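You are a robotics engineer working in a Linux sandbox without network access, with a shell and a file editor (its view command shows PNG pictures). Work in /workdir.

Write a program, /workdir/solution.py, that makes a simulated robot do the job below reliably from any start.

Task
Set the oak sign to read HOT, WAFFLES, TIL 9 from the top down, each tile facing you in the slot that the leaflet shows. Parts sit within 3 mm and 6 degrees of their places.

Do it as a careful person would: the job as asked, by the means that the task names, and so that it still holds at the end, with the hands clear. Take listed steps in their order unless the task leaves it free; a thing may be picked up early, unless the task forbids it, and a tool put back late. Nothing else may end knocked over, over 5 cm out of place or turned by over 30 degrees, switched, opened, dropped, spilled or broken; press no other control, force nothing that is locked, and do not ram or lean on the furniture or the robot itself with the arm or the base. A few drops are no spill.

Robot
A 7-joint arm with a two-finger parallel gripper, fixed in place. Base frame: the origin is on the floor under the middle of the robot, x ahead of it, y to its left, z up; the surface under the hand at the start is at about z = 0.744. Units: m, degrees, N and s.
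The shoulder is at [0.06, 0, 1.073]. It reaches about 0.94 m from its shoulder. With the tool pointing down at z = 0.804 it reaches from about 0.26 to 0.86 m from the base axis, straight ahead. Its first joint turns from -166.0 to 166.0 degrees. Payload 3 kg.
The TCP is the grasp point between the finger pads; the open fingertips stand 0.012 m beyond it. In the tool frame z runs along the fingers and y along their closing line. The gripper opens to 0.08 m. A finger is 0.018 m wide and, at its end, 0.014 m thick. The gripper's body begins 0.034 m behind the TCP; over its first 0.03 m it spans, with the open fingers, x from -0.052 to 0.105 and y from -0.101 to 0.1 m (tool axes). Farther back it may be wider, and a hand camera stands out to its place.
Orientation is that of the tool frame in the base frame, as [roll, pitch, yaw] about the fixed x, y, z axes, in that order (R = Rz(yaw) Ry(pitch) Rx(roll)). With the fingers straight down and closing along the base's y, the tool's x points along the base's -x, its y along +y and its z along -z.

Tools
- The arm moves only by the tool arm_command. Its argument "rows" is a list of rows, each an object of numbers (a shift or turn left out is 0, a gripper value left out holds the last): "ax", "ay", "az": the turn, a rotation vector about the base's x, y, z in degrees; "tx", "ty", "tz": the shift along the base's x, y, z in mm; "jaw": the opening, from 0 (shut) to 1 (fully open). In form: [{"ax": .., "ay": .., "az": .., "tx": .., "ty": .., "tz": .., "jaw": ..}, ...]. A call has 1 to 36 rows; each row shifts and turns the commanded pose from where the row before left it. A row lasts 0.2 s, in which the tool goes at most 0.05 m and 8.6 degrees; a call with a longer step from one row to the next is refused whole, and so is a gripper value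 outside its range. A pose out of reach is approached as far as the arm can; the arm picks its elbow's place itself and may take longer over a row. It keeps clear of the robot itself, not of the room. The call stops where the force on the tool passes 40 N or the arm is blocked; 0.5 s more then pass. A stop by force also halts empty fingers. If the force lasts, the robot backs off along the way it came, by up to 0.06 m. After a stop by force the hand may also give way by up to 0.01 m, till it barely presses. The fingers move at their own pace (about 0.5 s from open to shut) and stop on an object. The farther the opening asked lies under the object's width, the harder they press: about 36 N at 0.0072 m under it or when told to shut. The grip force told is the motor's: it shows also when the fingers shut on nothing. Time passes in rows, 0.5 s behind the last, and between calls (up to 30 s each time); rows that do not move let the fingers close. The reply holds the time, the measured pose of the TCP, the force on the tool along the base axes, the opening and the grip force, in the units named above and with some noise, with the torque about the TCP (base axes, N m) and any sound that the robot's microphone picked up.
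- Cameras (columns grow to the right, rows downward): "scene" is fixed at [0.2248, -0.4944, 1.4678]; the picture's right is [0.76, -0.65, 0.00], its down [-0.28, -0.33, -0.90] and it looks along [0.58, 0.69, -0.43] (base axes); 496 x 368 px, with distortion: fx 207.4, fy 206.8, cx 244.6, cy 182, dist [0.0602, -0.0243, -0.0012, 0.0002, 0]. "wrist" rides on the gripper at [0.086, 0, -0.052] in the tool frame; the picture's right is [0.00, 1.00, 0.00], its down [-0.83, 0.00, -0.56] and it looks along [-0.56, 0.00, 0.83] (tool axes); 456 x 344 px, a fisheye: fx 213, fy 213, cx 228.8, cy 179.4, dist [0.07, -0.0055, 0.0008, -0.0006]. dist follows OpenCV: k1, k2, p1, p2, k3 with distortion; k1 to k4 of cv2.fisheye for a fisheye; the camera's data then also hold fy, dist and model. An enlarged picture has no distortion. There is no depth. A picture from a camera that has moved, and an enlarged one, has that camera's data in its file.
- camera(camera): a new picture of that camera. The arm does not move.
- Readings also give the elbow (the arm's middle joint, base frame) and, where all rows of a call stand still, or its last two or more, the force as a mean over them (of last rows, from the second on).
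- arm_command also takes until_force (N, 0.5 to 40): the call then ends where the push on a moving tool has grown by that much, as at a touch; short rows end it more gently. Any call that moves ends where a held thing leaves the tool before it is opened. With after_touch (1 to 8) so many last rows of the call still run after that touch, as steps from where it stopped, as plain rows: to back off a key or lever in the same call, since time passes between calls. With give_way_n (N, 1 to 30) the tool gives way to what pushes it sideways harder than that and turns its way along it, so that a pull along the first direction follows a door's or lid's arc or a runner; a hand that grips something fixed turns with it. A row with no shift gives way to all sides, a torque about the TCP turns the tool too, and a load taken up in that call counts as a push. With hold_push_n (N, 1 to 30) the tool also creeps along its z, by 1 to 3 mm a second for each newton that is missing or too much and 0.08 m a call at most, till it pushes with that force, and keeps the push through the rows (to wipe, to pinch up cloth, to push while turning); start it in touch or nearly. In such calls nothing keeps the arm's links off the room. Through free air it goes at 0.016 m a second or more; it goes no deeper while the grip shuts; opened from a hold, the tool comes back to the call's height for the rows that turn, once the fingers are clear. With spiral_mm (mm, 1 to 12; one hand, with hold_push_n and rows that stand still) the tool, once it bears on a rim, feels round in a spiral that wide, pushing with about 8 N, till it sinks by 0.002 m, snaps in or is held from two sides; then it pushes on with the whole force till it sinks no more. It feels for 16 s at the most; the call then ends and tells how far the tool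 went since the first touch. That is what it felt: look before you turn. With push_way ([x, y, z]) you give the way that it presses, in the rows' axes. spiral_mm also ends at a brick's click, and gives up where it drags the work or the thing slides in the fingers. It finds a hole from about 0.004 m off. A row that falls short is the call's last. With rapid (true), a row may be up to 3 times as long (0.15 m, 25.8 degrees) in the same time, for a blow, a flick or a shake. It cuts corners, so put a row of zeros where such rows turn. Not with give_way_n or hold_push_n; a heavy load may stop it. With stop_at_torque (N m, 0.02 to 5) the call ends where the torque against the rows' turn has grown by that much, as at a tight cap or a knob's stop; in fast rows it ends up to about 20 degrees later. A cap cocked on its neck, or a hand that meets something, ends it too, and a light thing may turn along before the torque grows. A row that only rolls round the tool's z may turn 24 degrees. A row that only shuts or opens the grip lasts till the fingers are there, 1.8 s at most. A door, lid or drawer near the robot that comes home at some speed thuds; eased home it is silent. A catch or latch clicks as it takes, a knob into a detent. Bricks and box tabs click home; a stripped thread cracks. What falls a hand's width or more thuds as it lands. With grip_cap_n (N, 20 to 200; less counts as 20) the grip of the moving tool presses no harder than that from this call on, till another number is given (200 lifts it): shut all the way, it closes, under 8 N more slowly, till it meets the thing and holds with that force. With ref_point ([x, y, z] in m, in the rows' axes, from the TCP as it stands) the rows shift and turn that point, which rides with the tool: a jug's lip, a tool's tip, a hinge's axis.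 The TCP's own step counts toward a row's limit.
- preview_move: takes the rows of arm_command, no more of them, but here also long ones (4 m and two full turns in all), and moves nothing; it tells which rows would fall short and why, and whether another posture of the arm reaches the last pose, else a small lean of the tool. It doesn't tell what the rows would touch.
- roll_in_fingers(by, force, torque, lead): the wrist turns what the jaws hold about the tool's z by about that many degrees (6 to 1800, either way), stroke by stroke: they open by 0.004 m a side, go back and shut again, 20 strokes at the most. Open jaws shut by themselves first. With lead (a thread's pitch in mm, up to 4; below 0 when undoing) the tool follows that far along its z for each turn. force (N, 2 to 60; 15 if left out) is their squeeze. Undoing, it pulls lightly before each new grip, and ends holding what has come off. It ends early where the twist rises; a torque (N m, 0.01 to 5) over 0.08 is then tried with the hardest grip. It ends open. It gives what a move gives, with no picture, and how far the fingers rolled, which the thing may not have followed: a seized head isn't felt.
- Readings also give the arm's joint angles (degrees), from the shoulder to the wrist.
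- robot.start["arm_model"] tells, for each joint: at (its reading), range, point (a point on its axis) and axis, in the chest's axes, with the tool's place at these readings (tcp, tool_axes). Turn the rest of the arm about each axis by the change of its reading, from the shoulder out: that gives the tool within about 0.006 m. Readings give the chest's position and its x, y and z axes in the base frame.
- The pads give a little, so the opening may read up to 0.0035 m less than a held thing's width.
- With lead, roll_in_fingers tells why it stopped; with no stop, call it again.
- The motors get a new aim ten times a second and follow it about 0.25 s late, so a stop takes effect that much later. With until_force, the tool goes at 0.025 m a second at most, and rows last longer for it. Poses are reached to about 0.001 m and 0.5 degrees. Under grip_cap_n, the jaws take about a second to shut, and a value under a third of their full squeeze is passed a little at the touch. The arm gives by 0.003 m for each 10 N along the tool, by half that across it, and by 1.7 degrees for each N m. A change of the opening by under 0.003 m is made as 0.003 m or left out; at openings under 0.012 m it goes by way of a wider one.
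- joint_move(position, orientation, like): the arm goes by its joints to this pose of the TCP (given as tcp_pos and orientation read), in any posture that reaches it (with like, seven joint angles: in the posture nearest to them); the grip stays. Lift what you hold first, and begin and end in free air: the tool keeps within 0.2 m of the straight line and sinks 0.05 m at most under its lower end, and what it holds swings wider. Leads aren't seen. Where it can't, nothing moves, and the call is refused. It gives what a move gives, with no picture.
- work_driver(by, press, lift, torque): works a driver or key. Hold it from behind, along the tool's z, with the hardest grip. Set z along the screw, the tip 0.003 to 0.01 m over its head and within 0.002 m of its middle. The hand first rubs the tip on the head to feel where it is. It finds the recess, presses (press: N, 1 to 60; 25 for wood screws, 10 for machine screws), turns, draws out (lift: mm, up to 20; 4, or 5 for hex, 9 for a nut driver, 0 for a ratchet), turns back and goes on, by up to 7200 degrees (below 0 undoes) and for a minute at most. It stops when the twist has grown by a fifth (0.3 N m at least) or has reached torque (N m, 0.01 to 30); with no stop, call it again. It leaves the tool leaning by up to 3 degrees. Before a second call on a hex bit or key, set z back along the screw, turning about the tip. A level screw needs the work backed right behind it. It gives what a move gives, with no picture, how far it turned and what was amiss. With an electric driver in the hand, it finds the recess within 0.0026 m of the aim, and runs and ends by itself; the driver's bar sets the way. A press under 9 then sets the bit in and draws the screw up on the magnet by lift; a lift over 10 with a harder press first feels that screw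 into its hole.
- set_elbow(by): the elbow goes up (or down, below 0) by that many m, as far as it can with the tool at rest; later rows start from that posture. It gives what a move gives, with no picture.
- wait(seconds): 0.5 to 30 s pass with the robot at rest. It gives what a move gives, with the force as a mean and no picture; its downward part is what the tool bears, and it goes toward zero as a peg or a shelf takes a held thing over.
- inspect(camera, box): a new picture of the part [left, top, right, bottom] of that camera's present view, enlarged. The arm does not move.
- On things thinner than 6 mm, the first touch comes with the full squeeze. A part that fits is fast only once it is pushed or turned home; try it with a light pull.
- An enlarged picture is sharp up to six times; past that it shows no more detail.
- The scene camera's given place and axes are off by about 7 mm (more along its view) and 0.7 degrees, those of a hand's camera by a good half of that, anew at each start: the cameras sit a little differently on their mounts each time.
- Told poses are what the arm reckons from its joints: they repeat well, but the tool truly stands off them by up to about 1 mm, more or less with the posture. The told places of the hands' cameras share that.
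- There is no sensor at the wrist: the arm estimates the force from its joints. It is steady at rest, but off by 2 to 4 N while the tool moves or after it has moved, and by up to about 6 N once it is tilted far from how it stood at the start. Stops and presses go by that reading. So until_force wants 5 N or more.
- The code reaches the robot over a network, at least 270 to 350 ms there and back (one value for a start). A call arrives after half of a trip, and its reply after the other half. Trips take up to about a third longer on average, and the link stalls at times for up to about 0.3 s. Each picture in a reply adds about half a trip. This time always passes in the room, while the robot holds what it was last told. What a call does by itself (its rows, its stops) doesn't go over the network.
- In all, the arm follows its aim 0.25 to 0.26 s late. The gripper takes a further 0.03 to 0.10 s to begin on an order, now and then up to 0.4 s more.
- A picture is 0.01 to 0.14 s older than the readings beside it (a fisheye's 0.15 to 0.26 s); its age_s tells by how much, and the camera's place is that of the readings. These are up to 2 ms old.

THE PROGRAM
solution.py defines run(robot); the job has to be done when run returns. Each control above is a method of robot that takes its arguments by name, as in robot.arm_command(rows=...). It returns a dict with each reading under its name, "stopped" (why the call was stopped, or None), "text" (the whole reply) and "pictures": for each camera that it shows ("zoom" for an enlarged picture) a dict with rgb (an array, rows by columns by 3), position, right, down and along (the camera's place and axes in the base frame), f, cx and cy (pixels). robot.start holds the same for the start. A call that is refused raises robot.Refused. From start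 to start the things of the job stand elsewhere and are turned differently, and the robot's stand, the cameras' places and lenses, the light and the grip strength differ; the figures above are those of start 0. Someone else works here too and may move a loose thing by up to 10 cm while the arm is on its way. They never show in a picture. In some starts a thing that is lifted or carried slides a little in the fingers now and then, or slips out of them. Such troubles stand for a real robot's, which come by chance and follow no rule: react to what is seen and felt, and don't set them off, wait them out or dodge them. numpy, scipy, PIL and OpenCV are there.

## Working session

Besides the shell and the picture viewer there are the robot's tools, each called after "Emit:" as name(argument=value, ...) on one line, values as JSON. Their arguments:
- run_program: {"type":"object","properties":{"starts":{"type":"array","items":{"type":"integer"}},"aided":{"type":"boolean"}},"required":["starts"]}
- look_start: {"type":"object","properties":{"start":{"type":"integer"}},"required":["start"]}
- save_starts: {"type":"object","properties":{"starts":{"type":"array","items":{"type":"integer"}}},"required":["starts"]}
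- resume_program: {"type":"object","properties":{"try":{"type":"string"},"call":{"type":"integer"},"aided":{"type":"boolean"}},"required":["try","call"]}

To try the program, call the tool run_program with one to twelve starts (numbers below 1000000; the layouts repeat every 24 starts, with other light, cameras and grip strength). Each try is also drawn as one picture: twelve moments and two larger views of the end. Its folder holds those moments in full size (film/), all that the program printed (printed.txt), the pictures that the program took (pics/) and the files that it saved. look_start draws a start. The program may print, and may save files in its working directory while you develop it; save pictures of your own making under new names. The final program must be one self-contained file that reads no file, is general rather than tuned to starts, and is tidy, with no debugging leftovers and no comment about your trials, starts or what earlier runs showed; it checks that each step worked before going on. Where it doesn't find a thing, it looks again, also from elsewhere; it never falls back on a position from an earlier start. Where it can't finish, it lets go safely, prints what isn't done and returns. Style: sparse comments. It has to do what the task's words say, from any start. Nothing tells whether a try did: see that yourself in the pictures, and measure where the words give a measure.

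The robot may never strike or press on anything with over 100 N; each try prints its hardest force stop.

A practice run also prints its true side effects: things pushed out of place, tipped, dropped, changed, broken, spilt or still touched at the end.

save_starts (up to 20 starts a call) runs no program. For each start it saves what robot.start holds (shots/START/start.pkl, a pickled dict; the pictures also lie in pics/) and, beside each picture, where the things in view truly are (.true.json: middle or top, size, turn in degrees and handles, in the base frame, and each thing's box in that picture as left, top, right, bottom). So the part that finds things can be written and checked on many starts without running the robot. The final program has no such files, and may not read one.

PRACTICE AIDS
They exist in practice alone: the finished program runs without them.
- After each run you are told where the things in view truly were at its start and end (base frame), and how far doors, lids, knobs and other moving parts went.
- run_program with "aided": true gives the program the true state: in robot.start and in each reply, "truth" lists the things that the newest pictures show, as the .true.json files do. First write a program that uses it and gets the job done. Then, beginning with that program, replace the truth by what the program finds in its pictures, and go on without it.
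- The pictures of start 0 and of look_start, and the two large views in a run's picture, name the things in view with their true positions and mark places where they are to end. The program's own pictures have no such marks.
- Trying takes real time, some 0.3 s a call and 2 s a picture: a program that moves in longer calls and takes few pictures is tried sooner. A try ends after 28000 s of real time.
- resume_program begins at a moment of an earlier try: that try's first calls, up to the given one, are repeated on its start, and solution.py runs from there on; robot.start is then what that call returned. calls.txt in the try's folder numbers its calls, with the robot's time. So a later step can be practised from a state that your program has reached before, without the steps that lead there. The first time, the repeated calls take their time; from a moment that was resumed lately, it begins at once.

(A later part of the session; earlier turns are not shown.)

```bash
cd /workdir && ls && cat src/a_geom.py
```

```text
cal.pkl
cal.py
exp_base.py
geo.py
lay.py
mont.py
pics
rect.py
runs
shots
solution.py
src
start0
t1.py
truth.py
"""Sets the oak sign to HOT / WAFFLES / TIL 9, row by row from the top.

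Lengths are in metres, angles in degrees, and poses are 4x4 matrices in the base frame.
"""
from dataclasses import dataclass, field
from itertools import product

import cv2
import numpy as np
from numpy.linalg import inv, norm
from scipy.ndimage import map_coordinates
from scipy.optimize import linear_sum_assignment, minimize
from scipy.spatial.transform import Rotation

SIGN = ("  HOT  ", "WAFFLES", " TIL 9 ")  # slot by slot, as on the leaflet
TILE_SET = "AEFFHILLMOPSTTW69"


class Trouble(Exception):
    """A step that did not work."""


# ---------------------------------------------------------------- geometry

def shift(x=0.0, y=0.0, z=0.0):
    pose = np.eye(4)
    pose[:3, 3] = x, y, z
    return pose


def turn(axes, angles):
    pose = np.eye(4)
    pose[:3, :3] = Rotation.from_euler(axes, angles, degrees=True).as_matrix()
    return pose


def level(x, y, z, yaw):
    return shift(x, y, z) @ turn("z", yaw)


def apply(pose, points):
    return np.asarray(points) @ pose[:3, :3].T + pose[:3, 3]


def unit(v):
    return v / np.maximum(norm(v, axis=-1, keepdims=True), 1e-12)


def dot(a, b):
    return (a * b).sum(-1)


def bearing(v):
    return np.degrees(np.arctan2(v[..., 1], v[..., 0]))


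def wrap(angle):
    return (angle + 180) % 360 - 180


def difference(a, b):
    """Shift and rotation vector that lead from pose a to pose b."""
    return b[:3, 3] - a[:3, 3], Rotation.from_matrix(b[:3, :3] @ a[:3, :3].T).as_rotvec(degrees=True)


def blend(a, b, share):
    move, rotation = difference(a, b)
    pose = shift(*(a[:3, 3] + share * move))
    pose[:3, :3] = Rotation.from_rotvec(share * rotation, degrees=True).as_matrix() @ a[:3, :3]
    return pose


def apart(a, b, lever=0.1):
    move, rotation = difference(a, b)
    return np.hypot(norm(move), lever * np.radians(norm(rotation)))


class Boxes:
    """A set of oriented boxes."""

    def __init__(self, frames=(), halves=()):
        self.frames = np.reshape(frames, (-1, 4, 4))
        self.halves = np.reshape(halves, (-1, 3))

    @classmethod
    def spanning(cls, *spans):
        spans = np.reshape(spans, (-1, 3, 2))
        return cls([shift(*middle) for middle in spans.mean(2)], np.ptp(spans, axis=2) / 2)

    def __add__(self, other):
        return Boxes(np.r_[self.frames, other.frames], np.r_[self.halves, other.halves])

    def at(self, pose):
        return Boxes(pose @ self.frames, self.halves)

    def grown(self, margin):
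        return Boxes(self.frames, self.halves + margin)

    def local(self, points):
        axes = self.frames[:, :3, :3]
        flat = points @ axes.transpose(1, 0, 2).reshape(3, -1)
        return flat.reshape(*points.shape[:-1], len(axes), 3) - np.einsum("bi,bij->bj", self.frames[:, :3, 3], axes)

    def distance(self, points):
        return norm(np.maximum(abs(self.local(points)) - self.halves, 0), axis=-1)

    def hide(self, eye, points):
        """Which points are hidden from the eye."""
        start = self.local(np.asarray(eye))
        ray = self.local(points) - start
        ray[abs(ray) < 1e-9] = 1e-9
        a, b = (-self.halves - start) / ray, (self.halves - start) / ray
        enter, leave = np.minimum(a, b).max(-1), np.maximum(a, b).min(-1)
        return ((enter < leave) & (enter < 1) & (leave > 0)).any(-1)

    def gap(self, poses, other, far=0.03):
        """Least distance to the other boxes for each pose of this set (separating axes)."""
        frames = poses[:, None] @ self.frames
        near = other.distance(frames[..., :3, 3]) - norm(self.halves, axis=1)[:, None] < far
        n, i, j = np.nonzero(near)
        a, b = frames[n, i], other.frames[j]
        axes_a, axes_b = a[:, :3, :3].transpose(0, 2, 1), b[:, :3, :3].transpose(0, 2, 1)
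        crossed = np.cross(axes_a[:, :, None], axes_b[:, None]).reshape(-1, 9, 3)
        axes = unit(np.concatenate([axes_a, axes_b, crossed + 1e-7], axis=1))
        gaps = (abs(dot(axes, (b - a)[:, None, :3, 3]))
                - dot(abs(axes @ a[:, :3, :3]), self.halves[i, None])
                - dot(abs(axes @ b[:, :3, :3]), other.halves[j, None]))
        least = np.full(len(poses), far)
        np.minimum.at(least, n, gaps.max(1))
        return least


# ---------------------------------------------------------------- the things
# Each thing's frame has x to its right, y to its back and z up from its foot.

TILE_WIDTH, TILE_THICK, TILE_HEIGHT, TAB = 0.038, 0.007, 0.059, 0.013
TILE_BODY = Boxes.spanning((-0.019, 0.019, -0.0035, 0.0035, TAB, TILE_HEIGHT))
TILE = TILE_BODY + Boxes.spanning((-0.0125, 0.0125, -0.0035, 0.0035, 0, TAB + 0.003))
SLOT_HALF = (0.0135, 0.004)
SHEET = shift(0, -0.0965, 0.002) @ turn("x", 62)
LEAFLET = (Boxes.spanning((-0.21, 0.21, 0, 0.298, -0.003, 0)).at(SHEET)
           + Boxes.spanning((-0.21, 0.21, -0.0965, 0.0965, 0, 0.004), (-0.17, 0.17, 0, 0.07, 0, 0.17)))
SEEN_FACE = {1: np.eye(4), -1: turn("z", 180)}


@dataclass(eq=False)
class Tile:
    letter: str = "?"
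    facing: int = 1  # -1 if it faces its holder's back
    read: bool = False
    likeness: dict = field(default_factory=dict)  # (facing, letter) -> best match so far


class Holder:
    """A wooden body with slots: the stand or a rack."""

    def __init__(self, name, body, mouths, depth, symmetry):
        self.name, self.body, self.depth, self.symmetry = name, body, depth, symmetry
        self.mouths = np.array(mouths)
        self.tiles = {}
        self.pose = self.home = None

    def seat(self, slot):
        return shift(*self.mouths[slot]) @ shift(z=-self.depth)

    def tile_boxes(self, without=None):
        return sum((TILE_BODY.at(self.seat(s)) for s in self.tiles if s != without), Boxes())

    def boxes(self, without=None):
        return self.body + self.tile_boxes(without)


def new_stand():
    body = Boxes.spanning(*[(-0.168, 0.168, 0.025 - 0.05 * row, 0.075, 0, 0.104 - 0.042 * row) for row in range(3)])
    mouths = [(0.044 * column, 0.038 - 0.05 * row, 0.104 - 0.042 * row) for row in range(3) for column in range(-3, 4)]
    return Holder("stand", body, mouths, 0.012, 360)


def new_rack():
    mouths = [(0.056 * column, -0.07 * row, 0.018) for row in (-1, 0, 1) for column in (-1, 0, 1)]
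    rack = Holder("rack", Boxes.spanning((-0.085, 0.085, -0.088, 0.088, 0, 0.018)), mouths, 0.012, 180)
    rack.tiles = {slot: Tile() for slot in range(9)}
    return rack


# ---------------------------------------------------------------- the robot's shape

SHOULDER = np.array([0.06, 0.0, 1.073])
UPPER_ARM, FOREARM, ELBOW_OFFSET, WRIST_OFFSET, TOOL_LENGTH = 0.316, 0.384, 0.0825, 0.088, 0.207
STRETCH = 0.713  # shoulder to wrist, a little short of a straight arm
ROLL_MIDDLE, ROLL_RANGE = -45.0, 160.0
FINGERTIP, FULL_OPENING = 0.012, 0.08
DOWN = turn("x", 180)
PALM = (Boxes.spanning((-0.019, 0.019, -0.101, 0.101, -0.045, -0.034), (-0.025, 0.025, -0.104, 0.104, -0.07, -0.04),
                       (-0.032, 0.032, -0.104, 0.104, -0.13, -0.06), (-0.052, -0.02, -0.03, 0.03, -0.08, -0.043))
        + Boxes.spanning((-0.0125, 0.0125, -0.0125, 0.0125, -0.024, 0)).at(shift(0.086, 0, -0.052) @ turn("y", -34))
        + Boxes.spanning((0.02, 0.09, -0.008, 0.008, -0.09, -0.06)))


def fingers(opening):
    y = opening / 2
    one = Boxes.spanning((-0.009, 0.009, y, y + 0.0145, -0.007, FINGERTIP), (-0.0105, 0.0105, y + 0.007, y + 0.0265, -0.04, -0.006))
    return one + one.at(turn("z", 180))


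def radius(points):
    return norm((points - SHOULDER)[..., :2], axis=-1)


def azimuth(points):
    return bearing(points - SHOULDER)


class Posture:
    """The elbow-up postures for an array of tool poses."""

    def __init__(self, tools):
        x, z = tools[:, :3, 0], tools[:, :3, 2]
        up = np.array([0, 0, 1.0])
        flange = tools[:, :3, 3] - TOOL_LENGTH * z - SHOULDER
        a, b = np.hypot(UPPER_ARM, ELBOW_OFFSET), np.hypot(FOREARM, ELBOW_OFFSET)
        fore = unit(flange * [1, 1, 0])
        for _ in range(8):
            out = unit(fore - dot(fore, z)[:, None] * z)
            wrist = flange - WRIST_OFFSET * out
            ahead = unit(wrist * [1, 1, 0])
            self.stretch = norm(wrist, axis=1)
            d = np.clip(self.stretch, 0.1, a + b - 1e-6)[:, None]
            slope = np.arccos(wrist[:, 2] / self.stretch)[:, None]
            upper = slope - np.arccos((a * a + d * d - b * b) / (2 * a * d))
            lower = slope + np.arccos((b * b + d * d - a * a) / (2 * b * d)) + np.arctan2(ELBOW_OFFSET, FOREARM)
            fore = ahead * np.sin(lower) + up * np.cos(lower)
        elbow = a * (ahead * np.sin(upper) + up * np.cos(upper))
        left, hinge = np.cross(up, ahead), unit(np.cross(fore, z))
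        bend = np.degrees(np.arccos(dot(fore, z)))
        self.roll = wrap(np.degrees(np.arctan2(dot(np.cross(x, out), z), -dot(out, x))) - ROLL_MIDDLE)
        self.elbow = SHOULDER + elbow
        self.possible = ((self.stretch <= STRETCH) & (self.stretch > 0.26) & (abs(self.roll) <= ROLL_RANGE)
                         & (bend > 12) & (bend < 150) & (dot(hinge, left) > 0.1))
        balls = [(wrist, 0.052), (wrist + 0.08 * hinge, 0.052), (wrist - 0.18 * fore + 0.05 * hinge, 0.05)]
        balls += [(flange + t * z, 0.049) for t in (-0.03, 0.02, 0.065)]
        balls += [(wrist - t * fore + 0.085 * hinge, 0.042) for t in (0.06, 0.12)]
        balls += [(wrist - t * fore, 0.065) for t in (0.22, 0.275, 0.33)]
        balls += [(elbow + t * left, 0.068) for t in (-0.055, 0, 0.055)] + [(0.75 * elbow, 0.055)]
        self.balls = SHOULDER + np.stack([middle for middle, _ in balls], axis=1)
        self.radii = np.array([size for _, size in balls])


def clearance(tools, hand, obstacles):
    """Room left round the hand and arm at each tool pose; -1 where the arm cannot take it."""
    tools = np.reshape(tools, (-1, 4, 4))
    posture = Posture(tools)
    room = np.full(len(tools), -1.0)
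    ok = posture.possible
    if ok.any():
        arm = (obstacles.distance(posture.balls[ok]).min(-1) - posture.radii).min(-1)
        room[ok] = np.minimum(arm, hand.gap(tools[ok], obstacles))
    return room


def within_reach(tools):
    """The poses, drawn in toward the shoulder where they lie too far out."""
    tools = np.array(tools).reshape(-1, 4, 4)
    for _ in range(3):
        excess = np.maximum(Posture(tools).stretch - STRETCH + 0.0005, 0)
        tools[:, :2, 3] -= 1.05 * excess[:, None] * unit(tools[:, :2, 3] - SHOULDER[:2])
    return tools
```

```bash
cd /workdir && cat src/b_vision.py && cat t1.py && cat exp_base.py && cat truth.py mont.py
```

```text
# ---------------------------------------------------------------- pictures

class View:
    """A picture and its camera."""

    def __init__(self, picture, tool=None, opening=FULL_OPENING):
        self.picture, self.tool, self.opening = picture, tool, opening
        self.camera = shift(*picture["position"])
        axes = np.c_[picture["right"], picture["down"], picture["along"]]
        self.camera[:3, :3] = Rotation.from_matrix(axes).as_matrix()
        self.rgb = cv2.GaussianBlur(np.asarray(picture["rgb"], np.float32), (0, 0), 0.7)
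        red, green, blue = np.moveaxis(self.rgb, 2, 0)
        self.light = 0.5 * red + 0.4 * green + 0.1 * blue
        self.yellow = np.minimum(red, green) - blue
        self.held = Boxes()

    @property
    def eye(self):
        return self.camera[:3, 3]

    def pixels(self, points):
        """Where points, given in the camera's frame, lie in the picture."""
        p = self.picture
        ahead = points[..., 2:] > 0.02
        ray = points[..., :2] / np.where(ahead, points[..., 2:], 1)
        r = np.maximum(norm(ray, axis=-1, keepdims=True), 1e-9)
        if p.get("model") == "fisheye":
            angle = np.arctan(r)
            ray = ray / r * angle * np.polyval([*p["dist"][::-1], 1], angle ** 2)
        elif "dist" in p:
            ray = ray * np.polyval([p["dist"][1], p["dist"][0], 1], np.minimum(r, 1.7) ** 2)
        return np.where(ahead, ray * [p["f"], p.get("fy", p["f"])] + [p["cx"] - 0.5, p["cy"] - 0.5], -99.0)

    def project(self, points):
        return self.pixels(apply(inv(self.camera), points))

    def frames(self, pixels, border=3):
        size = np.array(self.light.shape[::-1])
        inside = ((pixels >= border) & (pixels < size - 1 - border)).all(-1)
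        if self.picture.get("model") == "fisheye":
            inside &= norm(pixels - size / 2, axis=-1) < 0.5 * size[0]
        return inside

    def hand(self):
        return Boxes() if self.tool is None else (PALM.at(shift(z=-0.001)) + fingers(self.opening).grown(0.001) + self.held).at(self.tool)

    def shows(self, points, others=Boxes()):
        shown = self.frames(self.project(points))
        shown[shown] = ~(self.hand() + others).hide(self.eye, points[shown])
        return shown

    def wood(self):
        """1 on wood, 0 off it, and undecided on what is as dark as a tile."""
        tint = self.yellow / (self.light + 15)
        middle = np.median(self.light)
        wood = np.clip((tint - np.median(tint[(self.light > middle) & (tint < 0.15)]) - 0.08) / 0.08, 0, 1)
        return np.where(self.light < 0.45 * middle, np.maximum(wood, 0.5), wood)

    def contrast(self):
        shade = np.log(self.light + 15)
        return np.clip(shade - cv2.GaussianBlur(shade, (0, 0), 14), -0.25, 0.25)


def sample(image, pixels):
    return map_coordinates(image, [pixels[..., 1], pixels[..., 0]], order=1, mode="nearest")


def sweep(views, feature, layers, middle, span, yaws, count=6, step=0.007):
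    """Best places on the table for a pattern, given as (height, points, weights) for each layer."""
    rim = int(max(norm(points, axis=1).max() for _, points, _ in layers) / step) + 2
    half = int(span / step)
    line = step * np.arange(-half - rim, half + rim + 1)
    ground = np.stack(np.meshgrid(line, line, [0.0], indexing="ij"), -1)[:, :, 0] + middle
    images = [feature(view) for view in views]
    maps = []
    for height, _, _ in layers:
        points = ground + [0, 0, height]
        total, seen = 0.0, 0.3
        for view, image in zip(views, images):
            shown = view.shows(points[::2, ::2]).repeat(2, 0).repeat(2, 1)[:len(line), :len(line)]
            total, seen = total + shown * sample(image, view.project(points)), seen + shown
        maps.append(np.float32(total / seen))
    scores = np.zeros((len(yaws), 2 * half + 1, 2 * half + 1), np.float32)
    for score, yaw in zip(scores, yaws):
        for image, (_, points, weights) in zip(maps, layers):
            cells = np.rint(points @ turn("z", yaw)[:2, :2].T / step).astype(int) + rim
            for (i, j), weight in zip(cells, np.float32(weights)):
                score += weight * image[i:i + len(score), j:j + len(score)]
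    places = []
    for _ in range(count):
        k, i, j = np.unravel_index(scores.argmax(), scores.shape)
        places.append(level(*ground[i + rim, j + rim], yaws[k]))
        scores[abs(wrap(yaws - yaws[k])) < 14, max(i - 4, 0):i + 5, max(j - 4, 0):j + 5] = -np.inf
    return places


def likely_places(holder, views, middle, span, count=6):
    layers = []
    for frame, half in zip(holder.body.frames, holder.body.halves):
        grid = np.mgrid[-0.2:0.2:0.01, -0.2:0.2:0.01].reshape(2, -1).T + 0.005
        beyond = (abs(grid) - half[:2]).max(1)
        inner, ring = (beyond < -0.002) & (beyond > -0.035), (beyond > 0.002) & (beyond < 0.023)
        weights = inner / inner.sum() - ring / ring.sum()
        layers.append((2 * half[2] - 0.005, grid[inner | ring] + frame[:2, 3], weights[inner | ring]))
    return sweep(views, View.wood, layers, middle, span, np.arange(0, holder.symmetry, 4.0), count)


# ---------------------------------------------------------------- fitting edges
# An edge point is a row: place (3), tangent (3), way to the brighter side (3), 1 if told by colour.

def edge(a, b, brighter, by_colour=0, spacing=0.004):
    a, b = np.asarray(a, float), np.asarray(b, float)
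    count = max(3, int(norm(b - a) / spacing))
    points = a + np.linspace(0, 1, count + 2)[1:-1, None] * (b - a)
    return np.c_[points, np.tile([*unit(b - a), *brighter, by_colour], (count, 1))]


def outline(boxes, eye, wooden=False):
    """Silhouette of the boxes; those that are not wooden are dark and have rounded edges."""
    rounding = 0.0 if wooden else 0.001
    edges = [np.zeros((0, 10))]
    for frame, half, seen_from in zip(boxes.frames, boxes.halves - rounding, boxes.local(eye)):
        for k, side_i, side_j in product(range(3), (-1, 1), (-1, 1)):
            i, j = (k + 1) % 3, (k + 2) % 3
            if (side_i * seen_from[i] > half[i]) == (side_j * seen_from[j] > half[j]):
                continue
            corner = side_i * half[i] * frame[:3, i] + side_j * half[j] * frame[:3, j]
            out = unit(np.cross(frame[:3, k], frame[:3, 3] + corner - eye))
            out *= np.sign(out @ corner)
            middle, along = frame[:3, 3] + corner + rounding * out, half[k] * frame[:3, k]
            edges.append(edge(middle - along, middle + along, -out if wooden else out, wooden, 0.007 if wooden else 0.004))
    return np.concatenate(edges)


def slot_edges(mouths):
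    x, y = SLOT_HALF
    one = np.concatenate([e for s in (-1, 1) for e in (edge((-x, s * y, 0), (x, s * y, 0), (0, s, 0)),
                                                      edge((s * x, -y, 0), (s * x, y, 0), (s, 0, 0)))])
    return np.concatenate([one[:0]] + [one + np.r_[mouth, np.zeros(7)] for mouth in mouths])


def against_backdrop(edges, eye, boxes, side):
    """The edge points that have none of the boxes before or behind them on one side."""
    beside = edges[:, :3] + side * 0.0012 * edges[:, 6:9]
    return edges[~boxes.hide(eye, eye + 5 * (beside - eye))]


def holder_edges(holder, pose, view, others):
    eye = apply(inv(pose), view.eye)
    tiles = holder.tile_boxes()
    rim = against_backdrop(outline(holder.body, eye, wooden=True), eye, holder.body, -1)
    empty = [mouth for slot, mouth in enumerate(holder.mouths) if slot not in holder.tiles]
    wooden = np.r_[rim, slot_edges(empty)]
    edges = np.r_[wooden[~tiles.grown(0.001).hide(eye, wooden[:, :3])], against_backdrop(outline(tiles, eye), eye, tiles, 1)]
    return edges[view.shows(apply(pose, edges[:, :3]), others + holder.body.grown(-0.0005).at(pose))]


def find_edges(view, relative, edges, reach):
    """For each edge point: the matching pixel within reach along its normal, the normal, and whether there is one."""
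    points = edges[:, :3]
    pixels = view.pixels(apply(relative, points))
    normal = unit(view.pixels(apply(relative, points + 1e-4 * edges[:, 3:6])) - pixels)[:, ::-1] * [-1, 1]
    normal *= np.sign(dot(view.pixels(apply(relative, points + 1e-4 * edges[:, 6:9])) - pixels, normal))[:, None]
    steps = np.arange(-reach - 1.5, reach + 1.6, 0.5)
    line = pixels[:, None] + steps[:, None] * normal[:, None]
    light = sample(view.light, line)
    profile = np.where(edges[:, 9:] > 0, 1.5 * sample(view.yellow, line), light)
    slope = profile[:, 4:] - profile[:, :-4]
    strength = (slope / (light[:, 2:-2] + 20))[:, 1:-1]
    peak = (slope[:, 1:-1] >= slope[:, :-2]) & (slope[:, 1:-1] > slope[:, 2:]) & (strength > 0.07)
    merit = peak * np.sqrt(abs(strength)) * np.exp(-0.7 * (steps[3:-3] / reach) ** 2)
    rows, best = np.arange(len(edges)), merit.argmax(1)
    before, at, after = (slope[rows, best + k] for k in range(3))
    offset = steps[3:-3][best] + 0.25 * np.clip((after - before) / np.maximum(2 * at - before - after, 1e-6), -1, 1)
    return pixels + offset[:, None] * normal, normal, peak.any(1)


@dataclass
class Fit:
    values: np.ndarray
    share: float  # of the expected edge points, those that were found in place
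    count: int
    doubt: np.ndarray


def fit_edges(parts, spread, reaches, start=None):
    """Adjusts values until the parts, each (view, edges(values), pose in the camera(values)), match their pictures."""
    spread = np.array(spread, float)
    values = np.zeros(len(spread)) if start is None else np.array(start, float)
    for stage, reach in enumerate(reaches):
        if stage % 2 == 0:
            edges = [edges_at(values) for _, edges_at, _ in parts]
        found = [find_edges(view, place(values), e, reach) for (view, _, place), e in zip(parts, edges)]
        exists = np.concatenate([f[2] for f in found])
        trust = exists * np.where(np.concatenate(edges)[:, 9] > 0, 1.0 if reach > 4 else 0.3, 1.0)

        def misses(v):
            return np.concatenate([dot(view.pixels(apply(place(v), e[:, :3])) - pixels, normal)
                                   for (view, _, place), e, (pixels, normal, _) in zip(parts, edges, found)])

        miss = misses(values)
        slopes = np.stack([(misses(values + 1e-3 * d) - miss) / 1e-3 for d in np.diag(spread)], axis=1)
        change = np.zeros(len(spread))
        for scale in reach * np.array([1, 0.5, 0.3, 0.2, 0.2]):
            weighted = slopes.T * (trust / (1 + ((miss + slopes @ change) / scale) ** 2))
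            firmness = weighted @ slopes + np.eye(len(spread))
            change = -np.linalg.solve(firmness, weighted @ miss + values / spread)
        values = values + change * spread
    good = exists & (abs(misses(values)) < 1.2)
    return Fit(values, good.sum() / max(len(good), 1), good.sum(), np.sqrt(np.diag(inv(firmness))) * spread)


def fit_holder(holder, guess, views, others=Boxes(), height_doubt=0.001, reaches=(10, 7, 5, 3, 2)):
    def part(view):
        return (view, lambda v: holder_edges(holder, guess @ level(*v), view, others),
                lambda v: inv(view.camera) @ guess @ level(*v))

    fit = fit_edges([part(view) for view in views], (0.02, 0.02, height_doubt, 10), reaches)
    return guess @ level(*fit.values), fit


def pad_edges(opening):
    y = opening / 2
    one = np.concatenate([edge((0.00875, y + 0.002, 0.0098), (0.00875, y + 0.007, 0.0098), (0, 0, 1), spacing=0.0004),
                          edge((0.00875, y + 0.0095, -0.004), (0.00875, y + 0.0095, 0.008), (0, 1, 0), spacing=0.0004),
                          edge((0.007, y + 0.0086, -0.0053), (-0.007, y + 0.0086, -0.0053), (0, 1, 0), spacing=0.0004),
                          edge((-0.00875, y + 0.0015, -0.0053), (-0.00875, y + 0.007, -0.0053), (0, 0, -1), spacing=0.0004)])
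    return np.r_[one, one * [1, -1, 1, 1, -1, 1, 1, -1, 1, 1]]


def fit_mount(mount, stand, views):
    """Finds how the camera sits on the hand, from the finger pads and the stand as the views show them."""
    def seated(v):
        return mount @ shift(*v[:3]) @ turn("xyz", np.r_[v, 0, 0, 0][3:6])

    def pads(view):
        return view, lambda v: pad_edges(view.opening), lambda v: inv(seated(v))

    def slots(view):
        return (view, lambda v: holder_edges(stand, pose, view, Boxes()),
                lambda v: inv(view.tool @ seated(v)) @ pose @ level(*v[6:]))

    tries = [fit_edges([pads(view) for view in views], [0.005] * 3, (10, 6, 3, 2), start)
             for start in product((-0.005, 0, 0.005), (-0.005, 0, 0.005), (-0.004, 0.004))]
    mount = seated(max(tries, key=lambda fit: fit.share).values)
    for view in views:
        view.camera = view.tool @ mount
    pose, _ = fit_holder(stand, stand.pose, views, height_doubt=0.02)
    fit = fit_edges([part(view) for view in views for part in (pads, slots)],
                    [0.003] * 3 + [0.5] * 3 + [0.01] * 3 + [3], (5, 3, 2, 2))
    return seated(fit.values), pose @ level(*fit.values[6:]), fit


# ---------------------------------------------------------------- print: the leaflet and the letters

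def leaflet_print():
    """Points on the sheet and how light they are."""
    sheet = np.ones((298, 420), np.float32)
    patches = [(0.7, -66, 66, 139, 180), (0.7, 72, 193, 159, 208), (0.65, -190, -75, 28, 82), (0.55, -195, -17, 275, 293),
               (0.55, 71, 198, 121, 135), (0.65, -198, -72, 120, 138), (0.6, -93, 80, 246, 267), (0.75, 85, 198, 256, 268),
               (0.3, -32, 35, 190, 217), (0.3, 82, 182, 197, 217), (0.4, -174, -100, 50, 68), (0.2, 76, 199, 34, 89),
               (0.2, -189, -132, 168, 220), (0.2, -132, -76, 161, 214), (0.2, -54, 3, 43, 97), (0.2, 3, 60, 36, 91)]
    for shade, left, right, bottom, top in patches:
        sheet[bottom:top, 210 + left:210 + right] = shade
    rows, columns = np.mgrid[9:298:14, 7:420:14]
    points = np.stack([columns - 210, rows, 0 * rows], -1) / 1000
    return apply(SHEET, points), cv2.GaussianBlur(sheet, (0, 0), 3)[rows, columns]


def correlation(a, b):
    a, b = a - a.mean(), b - b.mean()
    return (a * b).sum() / max(norm(a) * norm(b), 1e-9)


def fit_leaflet(views, middle, span):
    """The leaflet's pose and how well its print matches in the best view."""
    points, shades = leaflet_print()
    layers = [(row[0, 2], row[:, :2], shade - shades.mean()) for row, shade in zip(points, shades)]
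    points, shades = points.reshape(-1, 3), shades.ravel()
    images = [np.log(cv2.GaussianBlur(view.light, (0, 0), 1.5) + 15) for view in views]
    best = None, 0.0
    for guess in sweep(views, View.contrast, layers, middle, span, np.arange(0, 360, 5.0), step=0.01):
        usable = []
        for view, image in zip(views, images):
            shown = view.shows(apply(guess, points))
            if shown.mean() > 0.45 and unit(apply(inv(guess @ SHEET @ shift(y=0.15)), view.eye))[2] > 0.2:
                usable.append((view, image, shown))

        def matches(v):
            placed = apply(guess @ level(v[0] / 100, v[1] / 100, 0, 2 * v[2]), points)
            return np.array([correlation(sample(image, view.project(placed[shown])), shades[shown])
                             for view, image, shown in usable])

        if usable:
            v = minimize(lambda v: -(matches(v) ** 3).sum(), np.zeros(3), method="Nelder-Mead",
                         options={"initial_simplex": np.r_[np.eye(3), -np.ones((1, 3)) / 2], "xatol": 0.03, "fatol": 0.01}).x
            if matches(v).max() > best[1]:
                best = guess @ level(v[0] / 100, v[1] / 100, 0, 2 * v[2]), matches(v).max()
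    return best


def draw_glyphs():
    """Each character as a picture of two pixels to the millimetre, from strokes about its middle."""
    def arc(x, y, rx, ry, start, end):
        angles = np.radians(np.linspace(start, end, 20))
        return list(zip(x + rx * np.cos(angles), y + ry * np.sin(angles)))

    six = [arc(0, -6, 7, 7, 0, 360), [(-7, -5), (-5, 4), (3, 13.5)]]
    strokes = {
        "A": [[(-12, -15), (0, 14), (12, -15)], [(-7, -6), (7, -6)]],
        "E": [[(8, 13), (-6, 13), (-6, -13), (8, -13)], [(-6, 0), (7, 0)]],
        "F": [[(7, 13), (-6, 13), (-6, -15)], [(-6, 0), (6, 0)]],
        "H": [[(-10, -15), (-10, 15)], [(10, -15), (10, 15)], [(-10, 0), (10, 0)]],
        "I": [[(0, -15), (0, 15)]],
        "L": [[(-6, 15), (-6, -13), (8, -13)]],
        "M": [[(-12, -15), (-12, 15), (0, -2), (12, 15), (12, -15)]],
        "O": [arc(0, 0, 13, 13, 0, 360)],
        "P": [[(-7, -15), (-7, 13)] + arc(1, 6.5, 6.5, 6.5, 90, -90) + [(-7, 0)]],
        "S": [arc(0.5, 7, 7, 6, 40, 240) + arc(-0.5, -7, 7, 6, 60, -145)],
        "T": [[(-11, 13), (11, 13)], [(0, 13), (0, -15)]],
        "W": [[(-13, 15), (-6.5, -12), (0, 13), (6.5, -12), (13, 15)]],
        "6": six,
        "9": [[(-x, -y) for x, y in line] for line in six],
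    }
    glyphs = {}
    for letter, lines in strokes.items():
        image = np.zeros((76, 64), np.uint8)
        cv2.polylines(image, [np.int32(np.array(line) * [2, -2] + [32, 38]) for line in lines], False, 255, 9)
        image[:7] = image[-7:] = 0
        glyphs[letter] = cv2.GaussianBlur(np.float32(image), (0, 0), 1.8)
    return glyphs


GLYPHS = draw_glyphs()
FACE = np.stack(np.meshgrid(np.arange(-38, 38) / 2000, [-TILE_THICK / 2], 0.036 - np.arange(-45, 45) / 2000), -1)[0].transpose(1, 0, 2)
FACE_CORNERS = np.array([(x, -0.0045, z) for x in (-0.013, 0, 0.013) for z in (0.022, 0.05)])


def read_face(view, pose, others):
    """How much the front of a tile at this pose looks like each character; empty if it is not in sight."""
    if unit(apply(inv(pose), view.eye) - FACE.mean((0, 1)))[1] > -0.25 or not view.shows(apply(pose, FACE_CORNERS), others).all():
        return {}
    face = sample(view.light - np.maximum(view.yellow, 0), view.project(apply(pose, FACE)))
    dark, bright = np.percentile(face[14:-14, 10:-10], (20, 92))
    printed = np.clip((bright + 10) / (dark + 10) - 1, 0, 0.5) / 0.5
    return {letter: printed * cv2.matchTemplate(np.float32(face), glyph, cv2.TM_CCOEFF_NORMED).max()
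            for letter, glyph in GLYPHS.items()}


exec(open('src/a_geom.py').read()+open('src/b_vision.py').read())
import pickle,time,truth
np.set_printoptions(precision=2,suppress=True,linewidth=200)
MOUNT=shift(.0862,-.0019,-.0515); MOUNT[:3,:3]=Rotation.from_matrix(np.c_[[0,1,0],[-.827,0,-.5622],[-.5622,0,.827]]).as_matrix()
def mk(p,wrist):
    v=View(p)
    if wrist: v.tool=v.camera@inv(MOUNT)
    return v
def tp(s):
    T=truth.load(s); z=T[0]['foot_top_z'][0]; g=lambda t:level(*t['centre'][:2],z,t['yaw'])
    lf=[g(t) for t in T if 'leaflet' in t['name']]
    return g(T[0]),[g([t for t in T if t['name']=='letter h tile'][0]),g([t for t in T if t['name']=='letter t tile'][1])],lf[0] if lf else None
def err(a,b): m,r=difference(a,b); return np.r_[m*1000,r[2]]
if __name__=='__main__':
  for s in (13,1,5):
    L=pickle.load(open(f'runs/008_start{s}/log.pkl','rb')); V=[mk(r['pictures']['zoom'],1) for t,r in L if t=='cal']
    for sel in ([0,2,6],[1,4,7],range(9)):
        st=new_stand(); st.pose=tp(s)[0]; t=time.time()
        m,p,f=fit_mount(MOUNT,st,[V[i] for i in sel]); print(s,m[:3,3]*1000,difference(MOUNT,m)[1],err(st.pose,p),round(f.share,2),round(time.time()-t,1))
    G=[r for t,r in L if t=='go']; P=Posture(np.array([shift(*g['tcp_pos'])@turn('xyz',g['orientation']) for g in G[12:14]])); print(P.roll+ROLL_MIDDLE,P.elbow[0]*1000,G[12]['elbow'],G[12]['joint angles'][6])
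  for s in (7,16,18,22,23,6):
    L=pickle.load(open(f'runs/009_start{s}/log.pkl','rb')); V=[mk(p,c=='wrist') for t,r in L if t=='wide' for c,p in r['pictures'].items()]
    S,Rk,Lf=tp(s); st=new_stand(); t=time.time()
    C=likely_places(st,V,np.array([.5,0,.744]),.9,4); o=[fit_holder(st,c,[V[5]],height_doubt=.02) for c in C]; print(s,'stand',err(S,C[0]),[round(f.share,2) for p,f in o],err(S,max(o,key=lambda x:x[1].share)[0]),round(time.time()-t,1))
    rk=new_rack(); C=likely_places(rk,V,S[:3,3],.65,8); o=[fit_holder(rk,c,[v for v in V if v.tool is not None]) for c in C]
    print('  ',[(int(np.argmin([norm(err(r,p)[:2]) for r in Rk])),int(min(norm(err(r,p)[:2]) for r in Rk)),round(float(f.share),2)) for p,f in o],round(time.time()-t,1))
    p,m=fit_leaflet(V,S[:3,3],.75); print('   leaflet',p[:2,3]*1000,bearing(p[:3,0]),m,err(Lf,p) if Lf is not None else '',round(time.time()-t,1))
import numpy as np, json, pickle, time
from scipy.spatial.transform import Rotation as Ro
np.set_printoptions(precision=2,suppress=True,linewidth=200)
def rot(ax,a): return Ro.from_euler(ax,a,degrees=True).as_matrix()
def down(yaw): return rot('z',yaw)@np.diag([1.,-1,-1])
class X:
    def __init__(s,robot):
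        s.robot=robot; s.r=robot.start; s.log=[]; s.sync(); s.f=open('out.txt','w')
    def pr(s,*a): print(*a,file=s.f,flush=True)
    def sync(s): s.p=np.array(s.r['tcp_pos']); s.R=rot('xyz',s.r['orientation'])
    def show(s,tag):
        r=s.r; e=Ro.from_matrix(rot('xyz',r['orientation'])@s.R.T).as_rotvec(degrees=True)
        s.pr(tag,r['time_s'],(r['stopped'] or '')[:30],(np.array(r['tcp_pos'])-s.p)*1000,e,np.round(r['joint angles']).astype(int),r['ft_force'],r['wrist_torque'][2],r['width'],r['grasp_force'])
    def go(s,p=None,R=None,jaw=None,step=.04,tag='go',still=0,**kw):
        p=s.p if p is None else np.array(p,float); R=s.R if R is None else R
        d=p-s.p; w=Ro.from_matrix(R@s.R.T).as_rotvec(degrees=True)
        n=int(max(1,np.ceil(np.linalg.norm(d)/step),np.ceil(np.linalg.norm(w)/8)))
        row=dict(zip(('tx','ty','tz','ax','ay','az'),map(float,np.r_[d*1000,w]/n)))
        if jaw is not None: row['jaw']=jaw
        s.r=s.robot.arm_command(rows=[row]*n+[{'tx':0}]*still,**kw); s.p,s.R=p,R; s.log.append(('go',s.r)); s.show(tag)
        if s.r['stopped']: s.p=np.array(s.r['tcp_pos'])
    def zoom(s,box,cam='wrist',tag='zoom'): s.log.append((tag,s.robot.inspect(camera=cam,box=box)))
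    def done(s): pickle.dump(s.log,open('log.pkl','wb'))
import json,pickle,numpy as np
def load(s):
    T={}
    for c in('scene','wrist'):
        for t in json.load(open(f'/workdir/shots/{s}/pics/000_{c}.true.json'))['things']:
            T[(t['name'],tuple(t['centre']))]=t
    return list(T.values())
def start(s): return pickle.load(open(f'/workdir/shots/{s}/start.pkl','rb'))
import sys,numpy as np
from PIL import Image
out,n=sys.argv[1],int(sys.argv[2]); fs=sys.argv[3:]
ims=[Image.open(f).convert('RGB') for f in fs]
w=max(i.width for i in ims);h=max(i.height for i in ims)
M=Image.new('RGB',(w*n,h*((len(ims)+n-1)//n)))
for k,i in enumerate(ims): M.paste(i,((k%n)*w,(k//n)*h))
M.save(out)
```

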